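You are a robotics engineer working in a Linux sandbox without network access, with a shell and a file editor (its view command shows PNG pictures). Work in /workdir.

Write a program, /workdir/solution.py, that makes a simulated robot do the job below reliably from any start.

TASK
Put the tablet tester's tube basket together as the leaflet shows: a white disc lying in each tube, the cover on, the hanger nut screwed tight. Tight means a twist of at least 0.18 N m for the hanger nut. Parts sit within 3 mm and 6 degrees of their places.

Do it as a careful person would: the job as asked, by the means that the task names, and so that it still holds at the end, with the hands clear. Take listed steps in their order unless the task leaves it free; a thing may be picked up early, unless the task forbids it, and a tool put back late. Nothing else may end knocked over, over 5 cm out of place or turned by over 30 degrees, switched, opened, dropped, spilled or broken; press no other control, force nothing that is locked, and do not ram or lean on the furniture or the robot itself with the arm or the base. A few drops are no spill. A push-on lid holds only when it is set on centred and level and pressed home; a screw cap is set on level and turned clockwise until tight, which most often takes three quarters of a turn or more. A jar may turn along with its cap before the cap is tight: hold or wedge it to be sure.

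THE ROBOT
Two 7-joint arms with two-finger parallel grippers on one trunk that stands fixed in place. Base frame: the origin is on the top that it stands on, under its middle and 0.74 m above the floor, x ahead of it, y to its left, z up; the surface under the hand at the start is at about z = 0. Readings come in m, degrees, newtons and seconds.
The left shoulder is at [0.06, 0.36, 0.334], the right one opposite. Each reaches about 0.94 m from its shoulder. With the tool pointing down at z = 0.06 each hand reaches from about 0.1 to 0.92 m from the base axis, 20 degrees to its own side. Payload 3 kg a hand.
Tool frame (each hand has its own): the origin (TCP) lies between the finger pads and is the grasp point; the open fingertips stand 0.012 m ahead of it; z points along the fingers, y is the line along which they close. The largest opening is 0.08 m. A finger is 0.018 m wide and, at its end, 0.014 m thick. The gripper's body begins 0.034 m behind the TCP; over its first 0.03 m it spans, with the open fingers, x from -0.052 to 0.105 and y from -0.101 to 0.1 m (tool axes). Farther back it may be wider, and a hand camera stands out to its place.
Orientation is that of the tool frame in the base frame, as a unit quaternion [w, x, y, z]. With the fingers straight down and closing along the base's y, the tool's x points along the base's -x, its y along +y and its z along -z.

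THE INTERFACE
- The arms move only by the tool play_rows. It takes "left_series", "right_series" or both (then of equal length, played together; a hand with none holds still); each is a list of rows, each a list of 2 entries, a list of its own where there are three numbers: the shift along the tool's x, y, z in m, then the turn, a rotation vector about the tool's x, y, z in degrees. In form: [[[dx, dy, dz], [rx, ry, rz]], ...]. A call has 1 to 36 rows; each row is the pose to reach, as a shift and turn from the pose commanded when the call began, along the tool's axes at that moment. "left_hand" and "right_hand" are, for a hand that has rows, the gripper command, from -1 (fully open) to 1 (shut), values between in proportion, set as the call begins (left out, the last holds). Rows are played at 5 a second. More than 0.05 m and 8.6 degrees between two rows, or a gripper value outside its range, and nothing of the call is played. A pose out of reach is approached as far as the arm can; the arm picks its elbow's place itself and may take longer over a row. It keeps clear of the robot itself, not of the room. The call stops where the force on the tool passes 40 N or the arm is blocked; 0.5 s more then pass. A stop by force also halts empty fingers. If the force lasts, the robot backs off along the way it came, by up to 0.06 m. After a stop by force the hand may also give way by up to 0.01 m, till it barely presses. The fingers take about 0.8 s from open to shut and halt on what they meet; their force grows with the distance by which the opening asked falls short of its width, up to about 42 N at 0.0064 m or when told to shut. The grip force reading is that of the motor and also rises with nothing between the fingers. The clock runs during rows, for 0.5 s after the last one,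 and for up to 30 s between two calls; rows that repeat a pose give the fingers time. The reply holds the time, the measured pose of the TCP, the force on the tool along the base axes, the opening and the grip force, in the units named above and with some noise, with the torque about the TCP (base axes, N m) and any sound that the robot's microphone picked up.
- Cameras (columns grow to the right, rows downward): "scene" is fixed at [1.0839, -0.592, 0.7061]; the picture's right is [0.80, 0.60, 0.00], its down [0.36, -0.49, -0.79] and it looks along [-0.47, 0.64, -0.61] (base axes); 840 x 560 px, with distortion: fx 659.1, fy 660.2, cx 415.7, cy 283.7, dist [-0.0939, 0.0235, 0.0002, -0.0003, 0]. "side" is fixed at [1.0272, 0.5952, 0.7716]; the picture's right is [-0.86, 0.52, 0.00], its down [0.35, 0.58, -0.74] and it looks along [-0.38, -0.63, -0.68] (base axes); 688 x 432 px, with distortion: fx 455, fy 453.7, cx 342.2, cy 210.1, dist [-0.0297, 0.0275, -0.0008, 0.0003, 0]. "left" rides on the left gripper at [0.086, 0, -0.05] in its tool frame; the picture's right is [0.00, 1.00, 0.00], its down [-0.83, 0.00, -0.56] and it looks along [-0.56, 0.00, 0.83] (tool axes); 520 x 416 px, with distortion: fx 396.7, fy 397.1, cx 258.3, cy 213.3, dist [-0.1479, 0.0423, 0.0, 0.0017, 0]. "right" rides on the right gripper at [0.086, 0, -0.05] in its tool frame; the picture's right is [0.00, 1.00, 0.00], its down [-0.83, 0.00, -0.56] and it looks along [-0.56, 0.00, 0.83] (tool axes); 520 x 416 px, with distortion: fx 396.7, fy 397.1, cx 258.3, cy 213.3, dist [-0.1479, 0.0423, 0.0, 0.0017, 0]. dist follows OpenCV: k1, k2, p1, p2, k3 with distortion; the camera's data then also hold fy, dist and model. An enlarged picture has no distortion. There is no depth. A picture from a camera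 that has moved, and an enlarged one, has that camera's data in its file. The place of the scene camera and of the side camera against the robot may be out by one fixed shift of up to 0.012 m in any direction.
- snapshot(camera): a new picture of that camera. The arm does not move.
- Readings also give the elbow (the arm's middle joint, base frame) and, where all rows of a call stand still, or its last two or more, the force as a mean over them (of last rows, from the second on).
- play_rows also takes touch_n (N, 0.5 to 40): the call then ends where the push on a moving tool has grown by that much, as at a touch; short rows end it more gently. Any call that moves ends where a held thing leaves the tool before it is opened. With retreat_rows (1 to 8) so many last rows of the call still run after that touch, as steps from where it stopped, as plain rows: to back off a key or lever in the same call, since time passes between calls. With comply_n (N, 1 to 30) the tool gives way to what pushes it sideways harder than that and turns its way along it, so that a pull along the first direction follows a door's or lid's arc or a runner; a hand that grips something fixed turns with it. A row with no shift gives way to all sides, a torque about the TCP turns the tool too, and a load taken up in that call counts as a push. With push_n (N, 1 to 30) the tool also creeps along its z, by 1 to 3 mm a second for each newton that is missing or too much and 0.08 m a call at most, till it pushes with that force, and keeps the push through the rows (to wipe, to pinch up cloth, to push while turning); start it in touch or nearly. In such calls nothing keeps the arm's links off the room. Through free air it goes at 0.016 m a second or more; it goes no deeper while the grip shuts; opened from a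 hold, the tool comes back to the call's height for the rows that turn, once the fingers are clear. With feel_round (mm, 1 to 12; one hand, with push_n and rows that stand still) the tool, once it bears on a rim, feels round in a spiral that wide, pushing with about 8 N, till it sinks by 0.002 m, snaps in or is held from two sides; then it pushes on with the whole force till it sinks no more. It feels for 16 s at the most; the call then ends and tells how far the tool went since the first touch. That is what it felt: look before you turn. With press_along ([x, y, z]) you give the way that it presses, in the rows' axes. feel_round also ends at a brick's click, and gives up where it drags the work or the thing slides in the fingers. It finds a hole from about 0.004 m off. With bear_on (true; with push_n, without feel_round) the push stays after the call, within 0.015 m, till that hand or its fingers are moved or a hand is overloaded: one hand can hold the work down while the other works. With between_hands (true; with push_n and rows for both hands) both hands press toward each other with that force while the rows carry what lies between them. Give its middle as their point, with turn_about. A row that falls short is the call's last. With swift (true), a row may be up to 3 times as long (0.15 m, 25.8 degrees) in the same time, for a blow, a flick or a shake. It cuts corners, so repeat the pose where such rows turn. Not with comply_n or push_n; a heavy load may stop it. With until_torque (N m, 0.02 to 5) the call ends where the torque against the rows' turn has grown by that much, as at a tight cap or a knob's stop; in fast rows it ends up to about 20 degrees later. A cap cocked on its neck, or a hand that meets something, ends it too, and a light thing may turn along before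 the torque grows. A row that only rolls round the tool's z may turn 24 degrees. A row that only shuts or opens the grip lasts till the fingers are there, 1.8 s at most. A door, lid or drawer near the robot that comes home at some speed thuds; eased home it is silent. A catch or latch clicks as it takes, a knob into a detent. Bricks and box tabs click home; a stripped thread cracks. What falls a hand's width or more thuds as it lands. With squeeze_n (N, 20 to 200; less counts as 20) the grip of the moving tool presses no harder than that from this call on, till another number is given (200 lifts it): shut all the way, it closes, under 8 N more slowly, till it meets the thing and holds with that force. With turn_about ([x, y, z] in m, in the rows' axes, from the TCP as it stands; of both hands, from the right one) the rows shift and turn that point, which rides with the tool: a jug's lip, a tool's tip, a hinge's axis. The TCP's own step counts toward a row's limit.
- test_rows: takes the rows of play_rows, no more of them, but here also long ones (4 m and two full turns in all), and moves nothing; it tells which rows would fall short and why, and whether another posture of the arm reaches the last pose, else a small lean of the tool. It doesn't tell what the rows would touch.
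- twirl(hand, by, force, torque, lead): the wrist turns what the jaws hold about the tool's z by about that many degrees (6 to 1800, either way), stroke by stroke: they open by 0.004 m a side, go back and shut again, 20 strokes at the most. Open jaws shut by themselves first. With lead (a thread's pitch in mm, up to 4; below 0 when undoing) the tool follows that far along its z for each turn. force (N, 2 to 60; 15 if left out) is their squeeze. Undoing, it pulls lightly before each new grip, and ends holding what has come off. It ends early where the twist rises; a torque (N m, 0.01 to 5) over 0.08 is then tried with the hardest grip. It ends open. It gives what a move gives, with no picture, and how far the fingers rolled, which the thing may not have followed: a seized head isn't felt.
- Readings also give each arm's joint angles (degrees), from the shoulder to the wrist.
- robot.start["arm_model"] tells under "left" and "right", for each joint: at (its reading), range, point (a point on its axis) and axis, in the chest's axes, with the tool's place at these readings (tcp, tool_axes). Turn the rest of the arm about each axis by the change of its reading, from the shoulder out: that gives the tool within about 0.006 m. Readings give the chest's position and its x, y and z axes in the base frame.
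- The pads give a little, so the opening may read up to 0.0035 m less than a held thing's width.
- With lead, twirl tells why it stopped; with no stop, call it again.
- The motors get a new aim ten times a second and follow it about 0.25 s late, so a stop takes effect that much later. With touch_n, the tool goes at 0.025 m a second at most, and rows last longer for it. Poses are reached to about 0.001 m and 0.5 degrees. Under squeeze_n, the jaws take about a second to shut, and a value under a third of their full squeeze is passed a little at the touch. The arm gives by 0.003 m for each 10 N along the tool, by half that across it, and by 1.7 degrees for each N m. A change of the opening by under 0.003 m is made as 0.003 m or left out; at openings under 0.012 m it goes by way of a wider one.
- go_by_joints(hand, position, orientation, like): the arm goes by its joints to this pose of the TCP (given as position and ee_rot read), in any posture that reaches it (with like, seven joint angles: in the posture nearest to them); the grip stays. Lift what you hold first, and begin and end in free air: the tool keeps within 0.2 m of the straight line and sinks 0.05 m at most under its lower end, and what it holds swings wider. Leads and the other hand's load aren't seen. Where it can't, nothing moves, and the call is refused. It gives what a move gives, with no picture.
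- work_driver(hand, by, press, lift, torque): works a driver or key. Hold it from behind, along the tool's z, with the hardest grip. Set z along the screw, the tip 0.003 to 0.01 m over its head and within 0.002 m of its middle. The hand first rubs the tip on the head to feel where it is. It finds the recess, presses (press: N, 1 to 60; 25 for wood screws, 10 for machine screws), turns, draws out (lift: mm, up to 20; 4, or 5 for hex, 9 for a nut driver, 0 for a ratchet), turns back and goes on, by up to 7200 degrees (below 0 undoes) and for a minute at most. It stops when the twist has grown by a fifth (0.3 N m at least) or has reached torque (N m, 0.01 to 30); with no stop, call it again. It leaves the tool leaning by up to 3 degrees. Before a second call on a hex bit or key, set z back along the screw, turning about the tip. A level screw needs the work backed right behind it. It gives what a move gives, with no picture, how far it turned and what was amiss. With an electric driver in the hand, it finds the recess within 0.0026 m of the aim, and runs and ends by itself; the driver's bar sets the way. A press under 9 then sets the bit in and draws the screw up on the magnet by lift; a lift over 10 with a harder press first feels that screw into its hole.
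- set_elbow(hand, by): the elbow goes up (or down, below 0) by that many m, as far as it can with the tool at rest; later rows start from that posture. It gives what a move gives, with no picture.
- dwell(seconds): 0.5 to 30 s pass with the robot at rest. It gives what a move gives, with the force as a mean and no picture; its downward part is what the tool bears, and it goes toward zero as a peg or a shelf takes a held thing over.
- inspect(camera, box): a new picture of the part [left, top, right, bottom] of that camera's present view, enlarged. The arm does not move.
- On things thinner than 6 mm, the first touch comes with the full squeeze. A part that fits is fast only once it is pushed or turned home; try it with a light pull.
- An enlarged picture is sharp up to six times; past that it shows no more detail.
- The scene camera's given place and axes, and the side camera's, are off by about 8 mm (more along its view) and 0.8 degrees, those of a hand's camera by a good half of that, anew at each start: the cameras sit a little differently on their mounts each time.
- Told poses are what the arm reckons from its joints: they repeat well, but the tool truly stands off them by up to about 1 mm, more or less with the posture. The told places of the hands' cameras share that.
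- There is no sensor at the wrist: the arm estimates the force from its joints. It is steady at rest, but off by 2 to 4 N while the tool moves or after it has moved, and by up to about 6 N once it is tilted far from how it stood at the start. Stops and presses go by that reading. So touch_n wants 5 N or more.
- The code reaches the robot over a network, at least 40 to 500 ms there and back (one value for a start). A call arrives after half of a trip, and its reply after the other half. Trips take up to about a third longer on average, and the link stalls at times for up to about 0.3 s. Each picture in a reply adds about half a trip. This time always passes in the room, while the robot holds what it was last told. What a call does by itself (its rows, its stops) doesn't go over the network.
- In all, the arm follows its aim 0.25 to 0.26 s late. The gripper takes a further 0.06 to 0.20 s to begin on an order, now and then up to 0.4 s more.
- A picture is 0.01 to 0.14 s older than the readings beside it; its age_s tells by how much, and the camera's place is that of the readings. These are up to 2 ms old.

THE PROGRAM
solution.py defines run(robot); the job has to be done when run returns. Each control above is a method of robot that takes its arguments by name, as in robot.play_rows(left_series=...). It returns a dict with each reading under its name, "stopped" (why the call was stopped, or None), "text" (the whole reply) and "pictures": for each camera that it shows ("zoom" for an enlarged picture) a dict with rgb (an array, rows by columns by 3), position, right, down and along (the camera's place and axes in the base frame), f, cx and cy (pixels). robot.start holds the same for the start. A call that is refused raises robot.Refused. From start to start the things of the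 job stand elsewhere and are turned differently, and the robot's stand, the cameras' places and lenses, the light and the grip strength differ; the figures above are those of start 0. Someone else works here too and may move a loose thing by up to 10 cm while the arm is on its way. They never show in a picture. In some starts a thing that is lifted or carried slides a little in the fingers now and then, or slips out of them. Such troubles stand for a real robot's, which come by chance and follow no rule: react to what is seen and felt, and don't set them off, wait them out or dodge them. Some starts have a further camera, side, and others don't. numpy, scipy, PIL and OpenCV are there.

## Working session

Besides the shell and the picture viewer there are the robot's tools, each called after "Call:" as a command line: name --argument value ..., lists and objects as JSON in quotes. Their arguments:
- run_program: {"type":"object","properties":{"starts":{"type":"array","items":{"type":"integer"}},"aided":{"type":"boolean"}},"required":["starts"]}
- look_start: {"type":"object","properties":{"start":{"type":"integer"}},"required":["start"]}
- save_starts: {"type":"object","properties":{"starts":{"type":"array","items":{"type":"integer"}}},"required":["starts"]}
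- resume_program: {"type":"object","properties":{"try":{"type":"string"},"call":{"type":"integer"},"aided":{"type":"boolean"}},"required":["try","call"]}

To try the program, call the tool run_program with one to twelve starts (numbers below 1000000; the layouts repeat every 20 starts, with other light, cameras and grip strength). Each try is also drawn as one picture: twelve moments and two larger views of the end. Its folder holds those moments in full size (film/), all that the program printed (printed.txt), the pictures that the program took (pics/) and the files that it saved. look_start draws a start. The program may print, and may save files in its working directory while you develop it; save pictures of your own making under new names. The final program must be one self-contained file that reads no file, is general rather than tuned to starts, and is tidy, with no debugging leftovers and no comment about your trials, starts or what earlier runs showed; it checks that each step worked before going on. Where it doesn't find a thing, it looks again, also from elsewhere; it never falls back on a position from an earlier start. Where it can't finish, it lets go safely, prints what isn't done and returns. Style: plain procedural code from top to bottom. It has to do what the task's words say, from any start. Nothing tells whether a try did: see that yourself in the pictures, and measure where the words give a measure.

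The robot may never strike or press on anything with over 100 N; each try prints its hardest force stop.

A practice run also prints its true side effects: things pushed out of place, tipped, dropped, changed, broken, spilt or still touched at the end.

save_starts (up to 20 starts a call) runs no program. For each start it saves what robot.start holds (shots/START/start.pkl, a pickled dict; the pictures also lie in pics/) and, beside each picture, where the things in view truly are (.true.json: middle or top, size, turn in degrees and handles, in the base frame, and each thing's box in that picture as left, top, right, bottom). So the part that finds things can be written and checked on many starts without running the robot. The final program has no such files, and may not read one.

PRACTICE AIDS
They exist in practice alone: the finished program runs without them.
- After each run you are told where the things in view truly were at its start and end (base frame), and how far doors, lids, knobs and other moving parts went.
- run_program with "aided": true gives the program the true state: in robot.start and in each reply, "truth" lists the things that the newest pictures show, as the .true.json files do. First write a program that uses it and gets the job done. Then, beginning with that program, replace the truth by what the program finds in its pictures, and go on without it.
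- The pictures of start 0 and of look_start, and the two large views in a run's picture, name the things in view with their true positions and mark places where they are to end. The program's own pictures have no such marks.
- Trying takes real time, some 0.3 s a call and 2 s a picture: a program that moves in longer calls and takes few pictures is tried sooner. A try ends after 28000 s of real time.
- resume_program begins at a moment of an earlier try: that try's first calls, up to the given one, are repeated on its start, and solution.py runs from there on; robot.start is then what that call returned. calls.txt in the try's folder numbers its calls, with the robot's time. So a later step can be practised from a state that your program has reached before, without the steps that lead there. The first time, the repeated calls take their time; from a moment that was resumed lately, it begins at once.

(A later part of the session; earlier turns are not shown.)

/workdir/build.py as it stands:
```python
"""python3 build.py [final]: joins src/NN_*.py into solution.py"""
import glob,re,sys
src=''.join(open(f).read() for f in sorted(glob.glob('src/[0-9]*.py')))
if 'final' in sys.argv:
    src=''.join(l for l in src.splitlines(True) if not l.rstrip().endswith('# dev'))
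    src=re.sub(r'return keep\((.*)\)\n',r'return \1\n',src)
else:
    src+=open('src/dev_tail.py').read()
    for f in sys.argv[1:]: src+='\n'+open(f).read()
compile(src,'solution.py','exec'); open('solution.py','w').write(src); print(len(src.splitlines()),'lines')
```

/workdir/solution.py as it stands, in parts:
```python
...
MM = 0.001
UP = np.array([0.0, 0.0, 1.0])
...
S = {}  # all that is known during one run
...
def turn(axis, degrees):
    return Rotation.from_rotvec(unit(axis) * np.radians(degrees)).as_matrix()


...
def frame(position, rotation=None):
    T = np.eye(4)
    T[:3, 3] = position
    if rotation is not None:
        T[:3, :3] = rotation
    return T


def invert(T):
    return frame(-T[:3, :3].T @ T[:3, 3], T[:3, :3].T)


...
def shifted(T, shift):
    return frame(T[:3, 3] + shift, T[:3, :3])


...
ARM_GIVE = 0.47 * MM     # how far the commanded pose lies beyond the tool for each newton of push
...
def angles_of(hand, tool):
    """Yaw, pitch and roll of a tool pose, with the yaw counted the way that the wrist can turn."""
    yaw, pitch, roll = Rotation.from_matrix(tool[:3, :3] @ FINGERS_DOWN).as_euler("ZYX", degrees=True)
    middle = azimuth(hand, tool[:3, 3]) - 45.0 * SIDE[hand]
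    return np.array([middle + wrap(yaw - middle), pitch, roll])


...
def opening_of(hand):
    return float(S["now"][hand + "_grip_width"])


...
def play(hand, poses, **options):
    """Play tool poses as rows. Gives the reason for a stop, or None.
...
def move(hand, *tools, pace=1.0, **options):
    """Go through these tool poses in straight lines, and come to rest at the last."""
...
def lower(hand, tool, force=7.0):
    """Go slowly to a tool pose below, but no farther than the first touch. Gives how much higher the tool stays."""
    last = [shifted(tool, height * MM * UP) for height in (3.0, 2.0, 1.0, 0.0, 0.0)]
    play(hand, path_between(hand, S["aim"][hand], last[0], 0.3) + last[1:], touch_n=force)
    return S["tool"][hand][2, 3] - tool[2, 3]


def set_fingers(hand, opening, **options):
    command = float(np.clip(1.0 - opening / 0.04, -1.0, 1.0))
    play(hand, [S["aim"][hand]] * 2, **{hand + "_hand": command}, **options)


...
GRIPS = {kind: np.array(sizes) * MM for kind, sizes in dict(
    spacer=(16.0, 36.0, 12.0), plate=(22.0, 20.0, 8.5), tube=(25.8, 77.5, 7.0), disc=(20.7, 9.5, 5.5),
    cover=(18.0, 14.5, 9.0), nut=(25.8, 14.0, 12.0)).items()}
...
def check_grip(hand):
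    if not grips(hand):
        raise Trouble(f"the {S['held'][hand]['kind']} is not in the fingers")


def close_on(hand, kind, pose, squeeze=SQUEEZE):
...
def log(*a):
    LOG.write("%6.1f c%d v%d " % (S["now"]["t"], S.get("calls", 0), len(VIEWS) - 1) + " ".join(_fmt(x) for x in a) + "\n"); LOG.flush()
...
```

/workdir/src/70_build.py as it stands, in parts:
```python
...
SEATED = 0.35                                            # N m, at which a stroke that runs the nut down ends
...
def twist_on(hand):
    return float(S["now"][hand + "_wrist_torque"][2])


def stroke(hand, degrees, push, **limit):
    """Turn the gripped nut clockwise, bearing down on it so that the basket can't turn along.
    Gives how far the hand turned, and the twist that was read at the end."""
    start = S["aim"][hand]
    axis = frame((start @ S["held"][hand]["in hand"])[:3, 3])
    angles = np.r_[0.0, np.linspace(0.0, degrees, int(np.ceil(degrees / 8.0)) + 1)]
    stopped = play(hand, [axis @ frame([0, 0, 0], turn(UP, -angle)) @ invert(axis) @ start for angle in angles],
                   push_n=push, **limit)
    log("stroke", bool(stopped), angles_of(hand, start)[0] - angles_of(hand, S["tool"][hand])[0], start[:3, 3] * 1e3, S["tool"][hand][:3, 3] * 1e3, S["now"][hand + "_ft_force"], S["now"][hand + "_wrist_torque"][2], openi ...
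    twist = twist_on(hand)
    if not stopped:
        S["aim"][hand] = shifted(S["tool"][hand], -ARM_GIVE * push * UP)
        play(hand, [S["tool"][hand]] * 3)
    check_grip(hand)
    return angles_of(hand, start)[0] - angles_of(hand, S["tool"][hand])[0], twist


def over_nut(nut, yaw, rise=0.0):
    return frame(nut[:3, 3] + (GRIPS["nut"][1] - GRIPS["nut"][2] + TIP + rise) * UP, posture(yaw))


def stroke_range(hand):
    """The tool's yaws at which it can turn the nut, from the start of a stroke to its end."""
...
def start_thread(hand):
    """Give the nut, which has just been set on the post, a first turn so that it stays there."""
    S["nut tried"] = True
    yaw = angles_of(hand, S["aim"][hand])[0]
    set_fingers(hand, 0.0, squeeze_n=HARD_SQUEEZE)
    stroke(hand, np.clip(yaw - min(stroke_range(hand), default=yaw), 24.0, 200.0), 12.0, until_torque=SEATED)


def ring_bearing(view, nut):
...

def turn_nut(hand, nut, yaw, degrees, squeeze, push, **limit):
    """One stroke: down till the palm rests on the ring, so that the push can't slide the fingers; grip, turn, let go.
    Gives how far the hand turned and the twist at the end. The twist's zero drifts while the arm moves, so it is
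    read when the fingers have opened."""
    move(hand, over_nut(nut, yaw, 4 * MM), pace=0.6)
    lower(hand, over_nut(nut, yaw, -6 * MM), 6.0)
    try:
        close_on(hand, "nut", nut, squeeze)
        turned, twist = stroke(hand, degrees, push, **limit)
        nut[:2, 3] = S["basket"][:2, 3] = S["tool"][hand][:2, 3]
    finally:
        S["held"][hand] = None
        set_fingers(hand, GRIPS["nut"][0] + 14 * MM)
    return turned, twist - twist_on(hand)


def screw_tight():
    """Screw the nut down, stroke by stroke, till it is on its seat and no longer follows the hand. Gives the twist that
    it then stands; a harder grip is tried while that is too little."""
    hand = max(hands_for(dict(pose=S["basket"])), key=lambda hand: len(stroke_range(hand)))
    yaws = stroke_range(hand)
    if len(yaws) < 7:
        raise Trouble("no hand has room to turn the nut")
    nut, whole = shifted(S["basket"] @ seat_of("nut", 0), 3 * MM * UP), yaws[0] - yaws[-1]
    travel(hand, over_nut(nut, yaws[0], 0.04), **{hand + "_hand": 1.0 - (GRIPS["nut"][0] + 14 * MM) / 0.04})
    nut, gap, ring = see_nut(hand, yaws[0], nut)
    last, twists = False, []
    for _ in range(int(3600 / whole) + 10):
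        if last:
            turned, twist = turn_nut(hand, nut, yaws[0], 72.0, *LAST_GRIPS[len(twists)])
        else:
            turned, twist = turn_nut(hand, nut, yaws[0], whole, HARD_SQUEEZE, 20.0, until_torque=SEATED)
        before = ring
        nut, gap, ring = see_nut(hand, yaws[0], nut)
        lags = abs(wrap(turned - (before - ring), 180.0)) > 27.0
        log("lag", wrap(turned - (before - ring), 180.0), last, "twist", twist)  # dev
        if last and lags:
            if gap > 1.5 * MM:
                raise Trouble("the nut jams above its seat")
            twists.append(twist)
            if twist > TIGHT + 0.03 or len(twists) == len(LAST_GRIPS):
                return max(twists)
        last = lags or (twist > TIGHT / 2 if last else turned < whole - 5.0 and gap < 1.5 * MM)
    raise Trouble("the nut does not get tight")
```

```bash
cd /workdir && cat src/b2.txt; cat rs.sh; cat runs/039_start80/printed.txt | tail -40; cat src/60_handle.py
```

```text
    note(robot.dwell(seconds=0.5)); S["aim"] = dict(S["tool"])
    hand = min(HANDS, key=lambda h: abs(S["tool"][h][1, 3]))
    S["basket"] = frame([0.56745, -0.01705, S["basket"][2, 3]], turn(UP, 93.91))
    yaws = stroke_range(hand)
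    nut = S["basket"] @ seat_of("nut", 0)
    def rd(): return "%.2f/%.0f/%.1f" % (twist_on(hand), S["now"][hand + "_ft_force"][2], S["tool"][hand][2, 3] * 1e3)
    for rep, (y0, step) in enumerate([(yaws[-1], -210), (yaws[-1], -100)] + [(yaws[0], 40)] * 6 + [(yaws[0], 72)] * 5):
        nut, gap, ring = see_nut(hand, y0, nut)
        out = ["ring %.1f base %.1f" % (ring % 180, bearing(S["basket"][:3, 0]))]
        move(hand, over_nut(nut, y0, 4 * MM), pace=0.6)
        lower(hand, over_nut(nut, y0, -6 * MM), 6.0)
        close_on(hand, "nut", nut, 30.0 if step > 0 else 42.0)
        out.append("closed " + rd())
        start = S["aim"][hand]
        axis = frame((start @ S["held"][hand]["in hand"])[:3, 3])
        angles = np.r_[0.0, np.linspace(0.0, step, int(np.ceil(abs(step) / 8.0)) + 1)]
        play(hand, [axis @ frame([0, 0, 0], turn(UP, -a)) @ invert(axis) @ start for a in angles], push_n=27.0)
        out.append("end " + rd())
        S["aim"][hand] = shifted(S["tool"][hand], -ARM_GIVE * 27 * UP)
        if rep % 2:
            note(robot.dwell(seconds=0.5)); out.append("dwell " + rd())
        S["held"][hand] = None
        set_fingers(hand, 0.04); out.append("open " + rd())
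        note(robot.dwell(seconds=0.5)); out.append("dwell " + rd())
        S["aim"][hand] = S["tool"][hand]
        print(step, " ".join(out))
        nut[:2, 3] = S["basket"][:2, 3] = S["tool"][hand][:2, 3]
#!/bin/bash
# rs.sh RUN CALL [body file]: build a solution that resumes from a checkpoint
cat > src/resume_dev.py <<EOT
def _run(robot):
    restore(robot, "$1", $2)
$( [ -n "$3" ] && cat $3 || echo "    job()" )
EOT
python3 build.py src/resume_dev.py
-210 ring 149.1 base 93.9 closed 0.03/2/117.0 end 0.04/25/117.6 open 0.04/1/117.7 dwell 0.04/1/117.7
-100 ring 171.5 base 100.0 closed 0.04/8/117.9 end 0.06/26/117.8 dwell 0.04/26/117.8 open 0.05/1/117.9 dwell 0.05/1/117.9
40 ring 91.0 base 101.0 closed 0.03/2/117.9 end 0.05/28/117.9 open 0.03/2/118.1 dwell 0.03/2/118.1
40 ring 54.9 base 101.1 closed 0.08/2/117.8 end 0.11/27/117.6 dwell 0.07/26/117.6 open 0.07/0/117.7 dwell 0.07/0/117.7
40 ring 13.1 base 100.9 closed 0.04/2/117.7 end 0.04/26/117.8 open 0.04/0/117.9 dwell 0.03/0/117.9
40 ring 163.2 base 100.8 closed 0.03/2/117.6 end 0.07/27/117.5 dwell 0.02/26/117.4 open 0.05/1/117.4 dwell 0.05/1/117.4
40 ring 122.4 base 101.1 closed -0.01/1/117.9 end -0.02/27/117.6 open -0.03/0/117.7 dwell -0.03/0/117.7
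40 ring 83.7 base 100.8 closed 0.04/2/117.5 end -0.10/28/117.4 dwell -0.11/28/117.3 open -0.07/1/117.4 dwell -0.07/1/117.4
72 ring 35.4 base 101.1 closed 0.17/2/117.4 end 0.39/26/117.1 open 0.05/1/117.4 dwell 0.05/1/117.4
72 ring 156.1 base 100.4 closed 0.06/2/117.3 end 0.29/25/117.0 dwell 0.07/25/117.0 open -0.08/1/117.4 dwell -0.08/1/117.4
72 ring 146.4 base 89.1 closed -0.04/1/117.2 end 0.29/28/117.3 open -0.05/1/117.4 dwell -0.06/1/117.4
72 ring 145.5 base 78.0 closed 0.01/2/117.4 end 0.27/28/116.9 dwell 0.14/29/116.9 open -0.03/1/117.2 dwell -0.03/2/117.2
72 ring 143.4 base 65.1 closed 0.05/2/117.4 end 0.51/26/116.9 open 0.07/2/117.3 dwell 0.08/2/117.3


# ---------------------------------------------------------------- taking parts up and standing them upright

# The width that the fingers close on, the height of the top of that stretch, and how far down it they reach.
GRIPS = {kind: np.array(sizes) * MM for kind, sizes in dict(
    spacer=(16.0, 36.0, 12.0), plate=(22.0, 20.0, 8.5), tube=(25.8, 77.5, 7.0), disc=(20.7, 9.5, 5.5),
    cover=(18.0, 14.5, 9.0), nut=(25.8, 14.0, 12.0)).items()}
# The tilt at which a part may be let go and still comes to stand.
RIGHTS_ITSELF = {"tube": 1.0, "spacer": 6.0, "disc": 38.0, "nut": 26.0, "plate": 10.0, "cover": 10.0}
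SQUEEZE, HARD_SQUEEZE = 25.0, 40.0


def other_end_up(kind, pose):
    return pose @ frame(MODELS[kind]["height"] * UP, turn([1, 0, 0], 180.0))


def fit_loose(kind, poses, views):
    """The pose of a loose part that fits the views best, and its support in each view alone, averaged."""
    model, prior = MODELS[kind], stiffness(5 * MM, 1.5 * MM, 8.0, 8.0)
    pose = best_fit(model, poses, views, 3.5 * MM, prior, 0.45 * MM)[0]
    pose = fit(model, pose, views, 1.5 * MM, prior)[0]
    if pose[2, 2] < 0 and kind in ("disc", "spacer", "tube"):
        pose = other_end_up(kind, pose)
    if tilt_of(pose) < 4.0 and abs(pose[2, 3] - ground(pose[:3, 3])) < 2.5 * MM:
        pose = fit(model, level(pose, pose[2, 3]), views, 1.0 * MM, stiffness(3 * MM, 0.6 * MM, 0.1, 3.0))[0]
    return pose, agreement(model, pose, views)


def measure(hand, part):
    """Find a part's pose exactly, from two sides."""
    kind, start, middle = part["kind"], part["pose"], middle_of(part["kind"], part["pose"])
    views = views_round(hand, middle, carry(start, part_points(kind)), 2, but=part)
    spins = (0.0, 60.0) if kind == "plate" else (0.0,)
    poses = [spun(start, spin) for spin in spins]
    pose, support = fit_loose(kind, poses + ([] if kind == "plate" else resting_poses(kind, middle)), views)
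    if support < 0.8:
        poses = [nudged(spun(pose, spin), np.r_[rise * MM * UP, np.radians(4.0) * way])
                 for spin in spins for rise in (-2, 0, 2) for way in np.r_[AXIS, heading(60.0 * np.arange(6))]]
        if kind in ("tube", "spacer") and tilt_of(pose) > 50.0:
            poses += one_end_up(kind, resting(kind, middle, heading(bearing(pose[:3, 2])))) + one_end_up(kind, pose)
        for step in SCATTER:
            poses += [shifted(start, step)] + (resting_poses(kind, middle + step) if kind in ("disc", "nut", "spacer") else [])
        pose, support = max((pose, support), fit_loose(kind, poses, views), key=lambda found: found[1])
    log("measure", hand, kind, support, pose[:3, 3] * 1e3, "tilt", tilt_of(pose), "moved", (middle_of(kind, pose) - middle) * 1e3, against(kind, pose))  # dev
    if support < (0.52 if kind == "tube" else 0.6):
        S["mistaken"].append((kind, middle))
        raise Trouble(f"the {kind} is not where it was seen")
    part["pose"] = pose


def endwise(in_hand):
    """Whether the fingers close on a part's two ends."""
    return abs(in_hand[1, 2]) > 0.7


def width_of(kind, in_hand):
    return MODELS[kind]["height"] if endwise(in_hand) else GRIPS[kind][0]


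def backed(tool, distance):
    return tool @ frame([0.0, 0.0, -distance])


def in_sight(hand, tool, part):
    """Whether the camera has a free view of a part from a little above this grip."""
    eye, middle = (backed(tool, 0.025) @ S["mount"][hand])[:3, 3], middle_of(part["kind"], part["pose"])
    sight = np.linspace(middle + 0.012 * unit(eye - middle), eye, 24)
    return room_at(sight, obstacles(but=part), floor=False).min() > 8 * MM


def grip_room(hand, part, tool):
    """The opening with which the fingers can reach round a part here, and a score for the room left; or None."""
    cylinders = obstacles(but=part)
    if part["kind"] in ("plate", "cover"):
        cylinders.append((part["pose"], *bulk_of(part["kind"])[0]))
    for extra in (14 * MM, 8 * MM):
        opening = width_of(part["kind"], invert(tool) @ part["pose"]) + extra
        pads, rest = np.min([hand_room(backed(tool, back), opening, cylinders) for back in (0.0, 0.012, 0.03)], axis=0)
        if min(pads, rest) > 0:
            hover = backed(tool, 0.03)
            reached = arm_fits(hand, tool) and arm_fits(hand, hover) and arm_fits(hand, lifted(hand, hover, TRAVEL + 0.07))
            score = (min(pads, 3 * MM) * 3 + min(rest, 12 * MM) + extra / 2) / MM + 5.0 * in_sight(hand, tool, part)
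            return (opening, score) if reached else None
    return None


def effort_to(hand, tool):
    """A small cost for turning the wrist far, or towards the end of its range."""
    yaw = angles_of(hand, tool)[0]
    middle = azimuth(hand, tool[:3, 3]) - 45.0 * SIDE[hand]
    return abs(yaw - angles_of(hand, S["tool"][hand])[0]) / 60 + (abs(yaw - middle) / 70) ** 2


def grip_from_above(hand, part):
    """The best grip along the part's axis, which serves to put it in its place: (tool pose, opening) or None."""
    _, top, depth = GRIPS[part["kind"]]
    pose, options = part["pose"], []
    if tilt_of(pose) > 50.0:
        return None
    for yaw in range(-180, 180, 15):
        tool = frame(carry(pose, (top - depth + TIP) * UP), swing(UP, pose[:3, 2]) @ posture(yaw))
        room = grip_room(hand, part, tool)
        if room:
            options.append((effort_to(hand, tool) - room[1], tool, room[0]))
    return min(options, key=lambda option: option[0])[1:] if options else None


def set_down_pose(kind, in_hand, place, yaw, pitch, gap=0.0):
    """The tool pose at which a held part is over the place, with its lowest point so far above the mat."""
    turned = frame([0, 0, 0], posture(yaw, pitch)) @ in_hand
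    lowest = carry(turned, part_points(kind))[:, 2].min()
    return frame(np.r_[place[:2] - middle_of(kind, turned)[:2], MAT_TOP + gap - lowest], posture(yaw, pitch))


def upright_pitch(in_hand):
    """The tool's pitch at which a part held from the side stands upright."""
    return -np.degrees(np.arctan2(-in_hand[0, 2], -in_hand[2, 2]))


def righting(kind, in_hand):
    """The pitch and the gap at which a part held from the side is best let go, and a cost for that; or None."""
    if endwise(in_hand):
        return None
    upright = upright_pitch(in_hand)
    points, gaps = hand_points(GRIPS[kind][0] + 10 * MM)
    options = []
    for tilt in np.arange(0.0, RIGHTS_ITSELF[kind] + 0.1, 2.0):
        pitch = upright - np.sign(upright) * tilt
        heights = carry(set_down_pose(kind, in_hand, np.zeros(3), 0.0, pitch), points)[:, 2]
        gap = max(0.0, (MAT_TOP + gaps + 0.3 * MM - heights).max())
        if abs(pitch) < 66.0 and gap < (3 * MM if kind == "disc" else 0.5 * MM):
            options.append((tilt / RIGHTS_ITSELF[kind] * 10 + 2 * gap / MM + max(0.0, abs(pitch) - 45) / 4, pitch, gap))
    return min(options) if options else None


def stands(part):
    return tilt_of(part["pose"]) <= 20.0


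def approaches(part):
    """The ways to put the pads on a part: its pose, the tool's orientation, the height of a spot on the part's axis,
    and where that spot lies across and along the pads (mm)."""
    kind, pose = part["kind"], part["pose"]
    if stands(part):
        _, top, depth = GRIPS[kind]
        for yaw in range(-180, 180, 15):
            for pitch in (0, -15, 15, -24, 30, 42):
                yield pose, swing(UP, pose[:3, 2]) @ posture(yaw, pitch), top - depth, -5 * np.sign(pitch), TIP / MM
        return
    if kind in ("nut", "spacer", "disc") and abs(tilt_of(pose) - 90.0) < 10.0:
        for yaw in bearing(pose[:3, 2]) + np.array([90.0, -90.0]):
            for pitch in (0, -15, 15, 30):
                yield pose, posture(yaw, pitch), MODELS[kind]["height"] / 2, 0, 7
    heights = {"tube": (0.066, 0.058), "spacer": (0.028,), "disc": (4.75 * MM,), "nut": (7 * MM,)}.get(kind, ())
    for pose in [pose] + ([] if kind == "nut" else [other_end_up(kind, pose)]):
        for yaw in bearing(pose[:3, 2]) + np.array([0.0, 180.0]):
            for pitch in (-24, -16, -8, 0, 10, 20, 30, 38, 45):
                for height in heights:
                    for across, along in ((0, 4), (0, 7), (-4, 5), (4, 5), (-5, 8), (5, 8), (0, 9.5), (0, 11)):
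                        yield pose, posture(yaw, pitch), height, across, along


def grips_to_move(hand, part):
    """Grips with which a part can be moved, best first: (tool pose, opening, pose in hand, righting or None)."""
    options = []
    for pose, rotation, height, across, along in approaches(part):
        tool = frame(carry(pose, height * UP) - rotation @ [across * MM, 0.0, along * MM], rotation)
        in_hand = invert(tool) @ pose
        room = grip_room(hand, part, tool) if in_hand[2, 2] < 0.2 or part["kind"] == "nut" else None
        if room:
            way, lean = righting(part["kind"], in_hand), abs(angles_of(hand, tool)[1])
            cost = (way[0] if way else 100 + lean + 30 * endwise(in_hand)) + stands(part) * lean / 3
            cost += (abs(across) + along - room[1]) / 2
            options.append((cost + effort_to(hand, tool), (tool, room[0], in_hand, way)))
    return [grip for _, grip in sorted(options, key=lambda option: option[0])]


def from_basket(place):
    return np.linalg.norm(place[..., :2] - S["basket"][:2, 3], axis=-1)


def free_places(hand, but):
    """Places on the mat with room all round, the handiest first."""
    pose, half = S["mat"]
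    places = carry(pose, [[x, y, 0.0] for x in np.arange(0.04 - half[0], half[0] - 0.035, 0.025)
                          for y in np.arange(0.04 - half[1], half[1] - 0.035, 0.03)])
    low = room_at(places + 5 * MM * UP, obstacles(but), floor=False)
    high = room_at(places + 0.06 * UP, obstacles(but), floor=False)
    cost = (np.linalg.norm(places[:, :2] - [0.56, 0.22 * SIDE[hand]], axis=1) - 3 * np.minimum(low, 0.05)
            - 2 * np.minimum(high, 0.11))
    return [places[k] for k in np.argsort(cost) if low[k] > 0.028 and from_basket(places[k]) > 0.15]


def plan_set_down(hand, part, in_hand, pitch, gap, then=lambda part: True):
    """A tool pose at which to let go of a part on a free place, or None. The part as it would be there has to
    satisfy the test."""
    kind, cylinders = part["kind"], obstacles(but=part)
    open_hand = hand_points(width_of(kind, in_hand) + 12 * MM)[0][::2]
    for place in free_places(hand, part)[:40]:
        tools = [set_down_pose(kind, in_hand, place, yaw, pitch, gap) for yaw in range(-180, 180, 20)]
        for tool in sorted(tools, key=lambda tool: effort_to(hand, tool)):
            ways = (tool, backed(tool, 0.04), shifted(tool, 0.15 * UP))
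            points = np.concatenate([carry(way, open_hand) for way in ways[:2]])
            if (room_at(points, cylinders, floor=False).min() > 12 * MM and all(arm_fits(hand, way) for way in ways)
                    and room_at(carry(tool @ in_hand, part_points(kind)), cylinders, floor=False).min() > 12 * MM
                    and then(dict(part, pose=tool @ in_hand))):
                return tool
    return None


def grips(hand):
    """Whether the fingers stand as wide as the part that they should hold."""
    held = S["held"][hand]
    return abs(opening_of(hand) - width_of(held["kind"], held["in hand"]) + 1.0 * MM) < 3.0 * MM


def check_grip(hand):
    if not grips(hand):
        raise Trouble(f"the {S['held'][hand]['kind']} is not in the fingers")


def close_on(hand, kind, pose, squeeze=SQUEEZE):
    set_fingers(hand, 0.0, squeeze_n=squeeze)
    in_hand = invert(S["tool"][hand]) @ pose
    middle = carry(in_hand, MODELS[kind]["height"] / 2 * UP) if endwise(in_hand) else middle_of(kind, in_hand)
    in_hand[1, 3] -= middle[1]
    S["held"][hand] = {"kind": kind, "in hand": in_hand, "as gripped": in_hand, "down": -S["tool"][hand][2, :3],
                       "pitch": angles_of(hand, S["tool"][hand])[1]}
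    log("gripped", opening_of(hand) * 1e3, S["now"][hand + "_finger_force"], "in hand", in_hand[:3, 3] * 1e3, in_hand[:3, 2])  # dev
    check_grip(hand)


def take(hand, part, tool, opening):
    """Grip a part, after a last look from just above it, and lift it."""
    kind, pose = part["kind"], part["pose"]
    clear = TIP + 10 * MM - carry(invert(tool) @ pose, part_points(kind))[:, 2].min()
    back = float(np.clip(clear, 0.02, 0.045))
    travel(hand, backed(tool, back), **{hand + "_hand": 1.0 - opening / 0.04})
    view = look_at(hand, carry(pose, part_points(kind)))
    seen, support = fit(MODELS[kind], pose, [view], 2.5 * MM, stiffness(2 * MM, 0.3 * MM, 0.2, 1.0))
    shift = middle_of(kind, seen) - middle_of(kind, pose)
    log("take", hand, kind, support, "shift", shift * 1e3, "angles", angles_of(hand, tool), "open", opening * 1e3)  # dev
    if support < 0.4 or norm(shift) > 4 * MM:
        if in_sight(hand, tool, part):
            raise Trouble(f"the {kind} is no longer where it was")
        seen, shift = pose, np.zeros(3)
    tool = shifted(tool, shift)
    if norm(shift) > 0.7 * MM:
        move(hand, backed(tool, back))
    move(hand, tool, pace=0.4, touch_n=8.0)
    S["parts"] = [other for other in S["parts"] if other is not part]
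    close_on(hand, kind, seen)
    move(hand, shifted(S["aim"][hand], 0.03 * UP), pace=0.4)
    check_grip(hand)


def find_holes(view, pose, reach):
    """The pose, shifted within reach in the plane of its top and spun, at which a disc's five dark holes show best."""
    cell, spins = 0.25 * MM, np.arange(0.0, 90.0, 5.0)
    steps = np.arange(-int(reach / cell) - 40, int(reach / cell) + 41) * cell
    face = np.stack(np.broadcast_arrays(steps[None, :], steps[:, None], MODELS["disc"]["height"]), axis=-1)
    patch = cv2.GaussianBlur(sample(colours_of(view).mean(axis=2), project(view, carry(pose, face))[0]), (0, 0), 1.5)
    round_about = [np.roll(patch, np.round(step[:2]).astype(int), (0, 1)) for step in 8.0 * heading(45.0 * np.arange(8))]
    dark = np.sqrt(np.clip(1.0 - patch / (np.sort(round_about, axis=0)[1] + 0.02), 0.0, 0.25)).astype(np.float32)
    patterns = np.array([HOLES @ turn(UP, spin).T for spin in spins])[..., :2]
    shifts = np.stack(np.meshgrid(steps[40:-40], steps[40:-40]), axis=-1).reshape(-1, 2)
    found = sample(cv2.GaussianBlur(dark, (0, 0), 1.0), (patterns + shifts[:, None, None] - steps[0]) / cell).mean(axis=2)
    k, j = np.unravel_index(found.argmax(), found.shape)
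    return pose @ frame(np.r_[shifts[k], 0.0], turn(UP, spins[j]))


def see_disc(view, poses, reach):
    """Find a disc by its face, near one of these poses. Gives its pose and the support for that."""
    for _ in range(4):
        poses = [find_holes(view, pose, reach) for pose in poses]
        pose, support = best_fit(DISC_FACE, poses, [view], 1.0 * MM, stiffness(5 * MM, 5 * MM, 8.0, 8.0), 0.2 * MM)
        poses, reach = [pose], 1.0 * MM
    return pose, support


def swung(tool, pose, degrees):
    """The pose of a held part after it has swung between the pads."""
    pivot = tool @ frame(8 * MM * UP)
    return pivot @ frame([0, 0, 0], turn([0, 1, 0], degrees)) @ invert(pivot) @ pose


def see_held_disc(view, expected):
    """One picture tells the distance less well than the grip does, so the grip has a say in that where they agree."""
    tool = view["tool"]
    pose, support = see_disc(view, [expected], 1.5 * MM)
    if support < 0.8:
        slid, backing = see_disc(view, [swung(tool, expected, degrees) for degrees in range(-30, 31, 10)], 9 * MM)
        pose, support = (slid, backing) if backing > support + 0.05 else (pose, support)
    sight = unit(middle_of("disc", pose) - camera_of(view)[:3, 3])
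    astray = (carry(expected, 7 * MM * UP) - carry(pose, 7 * MM * UP)) @ tool[:3, 0] / (sight @ tool[:3, 0])
    log("astray", astray * 1e3)  # dev
    return shifted(pose, 0.6 * astray * sight * (abs(astray) < 2.0 * MM)), support


def see_held_part(view, held, expected):
    """Try the pose in which the part was gripped; if that fits badly, those to which it may have sunk or swung."""
    tool, model = view["tool"], MODELS[held["kind"]]
    axes = np.kron(np.eye(2), tool[:3, :3])
    prior = axes @ np.diag(np.r_[1.0 * MM, 0.7 * MM, 1.0 * MM, np.radians([0.7, 1.5, 1.0])] ** -2) @ axes.T
    pose, support = fit(model, expected, [view], 2.0 * MM, prior)
    if support < 0.75 or norm(difference(pose, expected)[:3]) > 2.0 * MM:
        ways = [-UP] + [way for way in [tool[:3, :3] @ held["down"]] if angle_between(way, -UP) > 15.0]
        sinkings = np.r_[-2.5, 0.0, 2.5, 5.0, 8.0, np.arange(11.0, model["height"] / MM / 3, 3.0)] * MM
        poses = [swung(tool, shifted(expected, sinking * way), degrees) for way in ways for sinking in sinkings
                 for degrees in (0, -4, 4, -9, 9, -16, 16)]
        if held["kind"] == "plate":
            poses = [spun(pose, spin) for pose in poses[7:28:7] for spin in range(-9, 10, 3)] + poses
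        slid, backing = best_fit(model, poses, [view], 2.0 * MM, prior, 0.35 * MM)
        log("slid?", held["kind"], support, backing, (axes.T @ difference(slid, expected)) * [1e3, 1e3, 1e3, 57.3, 57.3, 57.3])  # dev
        if backing > support + 0.08:
            pose, support, held["as gripped"] = slid, backing, invert(tool) @ slid
    return pose, support


def see_held(hand, view):
    """Find how the part now sits in the fingers."""
    check_grip(hand)
    held, tool = S["held"][hand], view["tool"]
    kind, expected = held["kind"], tool @ held["as gripped"]
    facing = expected[:3, 2] @ unit(camera_of(view)[:3, 3] - expected[:3, 3])
    if kind == "disc" and abs(facing) > 0.3:
        pose, support = see_held_disc(view, expected if facing > 0 else other_end_up(kind, expected))
        pose = pose if facing > 0 else other_end_up(kind, pose)
    else:
        pose, support = see_held_part(view, held, expected)
    log("held", kind, support, "change", (np.kron(np.eye(2), tool[:3, :3]).T @ difference(pose, expected)) * [1e3, 1e3, 1e3, 57.3, 57.3, 57.3])  # dev
    if support < (0.55 if kind == "disc" and abs(facing) > 0.3 else 0.4):
        raise Trouble(f"the {kind} can't be made out in the fingers")
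    held["in hand"] = invert(tool) @ pose


def held_points(hand):
    held = S["held"][hand]
    return carry(S["tool"][hand] @ held["in hand"], part_points(held["kind"]))


def let_go(hand, extra=10 * MM):
    """Open the fingers and draw them back."""
    set_fingers(hand, opening_of(hand) + extra)
    S["held"][hand] = None
    move(hand, backed(S["aim"][hand], 0.035), pace=0.4)


def set_down(hand, tool, gap):
    """Put the held part on the mat at this tool pose. Gives the pose in which it was let go."""
    held = S["held"][hand]
    place, (yaw, pitch, _) = middle_of(held["kind"], tool @ held["in hand"]), angles_of(hand, tool)
    travel(hand, shifted(tool, 0.02 * UP))
    see_held(hand, look_at(hand, held_points(hand)))
    tool = set_down_pose(held["kind"], held["in hand"], place, yaw, pitch, gap)
    lower(hand, tool, 6.0)
    pose = S["tool"][hand] @ held["in hand"]
    let_go(hand)
    return pose


def stand_aside(hand, part):
    """Stand a part upright on a free place of the mat; or, where the hand can't get at it the right way for that, lay
    it down where it can. Gives whether it was moved."""
    kind, ways = part["kind"], grips_to_move(hand, part)
    for tool, opening, in_hand, way in [grip for grip in ways if grip[3]][:4] + [grip for grip in ways if not grip[3]][:2]:
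        if way:
            pitch, gap, then = way[1], way[2], lambda there: True
        else:
            pitch, gap = angles_of(hand, tool)[1], 0.0
            pitch += np.sign(upright_pitch(in_hand) - pitch) * max(0.0, tilt_of(part["pose"]) - 90.0) * (not endwise(in_hand))
            then = lambda there: any(grip[3] for grip in grips_to_move(hand, there))
        S["parts"] = [other for other in S["parts"] if other is not part]
        down = plan_set_down(hand, part, in_hand, pitch, gap, then)
        S["parts"].append(part)
        if down is not None:
            log("stand aside", hand, kind, len(ways), "way", way, "in hand", in_hand[:3, 3] * 1e3, "down", down[:3, 3] * 1e3, angles_of(hand, down))  # dev
            take(hand, part, tool, opening)
            pose = set_down(hand, down, gap)
            part["pose"] = resting(kind, middle_of(kind, pose)) if way else pose
            S["parts"].append(part)
            return True
    return False


def put_down(hand):
    """Get rid of what a hand holds: stand it on a free place of the mat."""
    held = S["held"][hand]
    part = dict(kind=held["kind"], support=1.0)
    way = righting(held["kind"], held["in hand"])
    pitch, gap = way[1:] if way else (held["pitch"], 0.0)
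    tool = plan_set_down(hand, part, held["in hand"], pitch, gap)
    if tool is None:
        raise Trouble(f"there is nowhere to put the {held['kind']} down")
    S["parts"].append(dict(part, pose=set_down(hand, tool, gap)))


def hands_for(part):
    return HANDS if part["pose"][1, 3] > 0 else HANDS[::-1]


def within_grasp(part):
    """Whether a hand can get at a part as it lies."""
    return any(grip_from_above(hand, part) for hand in hands_for(part)) or any(
        grips_to_move(hand, part) for hand in hands_for(part))


def set_aside(part):
    """Move a part, which has been measured, to a free place; or else a neighbour that keeps the hands from it."""
    if any(stand_aside(hand, part) for hand in hands_for(part)):
        return
    distance = lambda other: norm(middle_of(other["kind"], other["pose"]) - middle_of(part["kind"], part["pose"]))
    neighbours = sorted([other for other in S["parts"] if other is not part and distance(other) < 0.16], key=distance)
    helpful, parts = [], S["parts"]
    for other in neighbours:
        S["parts"] = [one for one in parts if one is not other]
        helpful.append(within_grasp(part))
    S["parts"] = [part]
    hopeless = not within_grasp(part)
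    S["parts"] = parts
    for _, other in [] if hopeless else sorted(zip(helpful, neighbours), key=lambda pair: not pair[0]):
        if within_grasp(other):
            measure(hands_for(other)[0], other)
            if any(stand_aside(hand, other) for hand in hands_for(other)):
                return
    raise Trouble(f"no hand can get at the {part['kind']}")


def fetch(part):
    """Get a part into a hand, gripped along its axis. Gives the hand."""
    for _ in range(6):
        measure(hands_for(part)[0], part)
        for hand in hands_for(part):
            grip = grip_from_above(hand, part)
            if grip:
                take(hand, part, *grip)
                return hand
        set_aside(part)
    raise Trouble(f"the {part['kind']} can't be taken up")


def hemmed_in(part):
    """Whether the basket, once it has its full height, may keep the hands from a part."""
    near = 0.19 if not stands(part) else 0.0 if part["kind"] in ("plate", "tube") else 0.11
    return part["kind"] != "plate" and from_basket(middle_of(part["kind"], part["pose"])) < near


def clear_round_basket():
    """Move away what lies too near the basket, while it is still low."""
    for _ in range(12):
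        near = [part for part in S["parts"] if hemmed_in(part) and part["support"] > 0.5]
        part = next((part for part in near if within_grasp(part)), near[0] if near else None)
        if part is None:
            return
        measure(hands_for(part)[0], part)
        set_aside(part)
```

```bash
cd /workdir && cp -r src src_bak_0650 && python3 - <<'EOF'
p='src/70_build.py'
s=open(p).read()
old=s[s.index('def stroke(hand'):s.index('def over_nut')]
new='''def stroke(hand, degrees, push, **limit):
    """Turn the gripped nut clockwise, bearing down on it so that the basket can't turn along. The hand goes on
    pushing afterwards. Gives how far it turned."""
    start = S["aim"][hand]
    axis = frame((start @ S["held"][hand]["in hand"])[:3, 3])
    angles = np.r_[0.0, np.linspace(0.0, degrees, int(np.ceil(degrees / 8.0)) + 1)]
    stopped = play(hand, [axis @ frame([0, 0, 0], turn(UP, -angle)) @ invert(axis) @ start for angle in angles],
                   push_n=push, **limit)
    log("stroke", bool(stopped), angles_of(hand, start)[0] - angles_of(hand, S["tool"][hand])[0], start[:3, 3] * 1e3, S["tool"][hand][:3, 3] * 1e3, S["now"][hand + "_ft_force"], S["now"][hand + "_wrist_torque"][2], opening_of(hand) * 1e3)  # dev
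    if not stopped:
        S["aim"][hand] = shifted(S["tool"][hand], -ARM_GIVE * push * UP)
    check_grip(hand)
    return angles_of(hand, start)[0] - angles_of(hand, S["tool"][hand])[0]


'''
s=s.replace(old,new)
s=s.replace('''    stroke(hand, np.clip(yaw - min(stroke_range(hand), default=yaw), 24.0, 200.0), 12.0, until_torque=SEATED)
''','''    stroke(hand, np.clip(yaw - min(stroke_range(hand), default=yaw), 24.0, 200.0), 12.0, until_torque=SEATED)
    play(hand, [S["tool"][hand]] * 3)
''')
old=s[s.index('def turn_nut(hand'):s.index('def screw_tight')]
new='''def turn_nut(hand, nut, yaw, degrees, squeeze, push, **limit):
    """One stroke: down till the palm rests on the ring, so that the push can't slide the fingers; grip, turn, let go.
    Gives how far the hand turned and the twist at the end. The twist's zero changes whenever the arm moves, so it is
    read in the same pose, once the fingers have opened."""
    move(hand, over_nut(nut, yaw, 4 * MM), pace=0.6)
    lower(hand, over_nut(nut, yaw, -6 * MM), 6.0)
    try:
        close_on(hand, "nut", nut, squeeze)
        turned, twist = stroke(hand, degrees, push, **limit), twist_on(hand)
        nut[:2, 3] = S["basket"][:2, 3] = S["tool"][hand][:2, 3]
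    finally:
        S["held"][hand], pushing = None, S["aim"][hand]
        set_fingers(hand, GRIPS["nut"][0] + 14 * MM)
        S["aim"][hand] = pushing
    return turned, twist - twist_on(hand)


'''
s=s.replace(old,new)
open(p,'w').write(s)
EOF
python3 build.py && python3 -c "import ast;ast.parse(open('solution.py').read())" && wc solution.py && cat sm.sh lg.sh
```

```text
2269 lines
  2269  15396 116389 solution.py
#!/bin/bash
# sm.sh RUNNUMBER: troubles of each start of a batch
for d in runs/$1_start*; do echo "== $d $(tail -1 $d/printed.txt | cut -c1-80) t=$(tail -1 $d/log.txt | cut -c1-6) $(tail -1 $d/log.txt | grep -o 'cpu.*')"; grep -E "TROUBLE|Error" $d/log.txt | cut -c8-110 | head -${2:-8}; done
#!/bin/bash
# lg.sh RUN pattern
grep -E "$2" runs/$1/log.txt | cut -c8-${3:-150}
```

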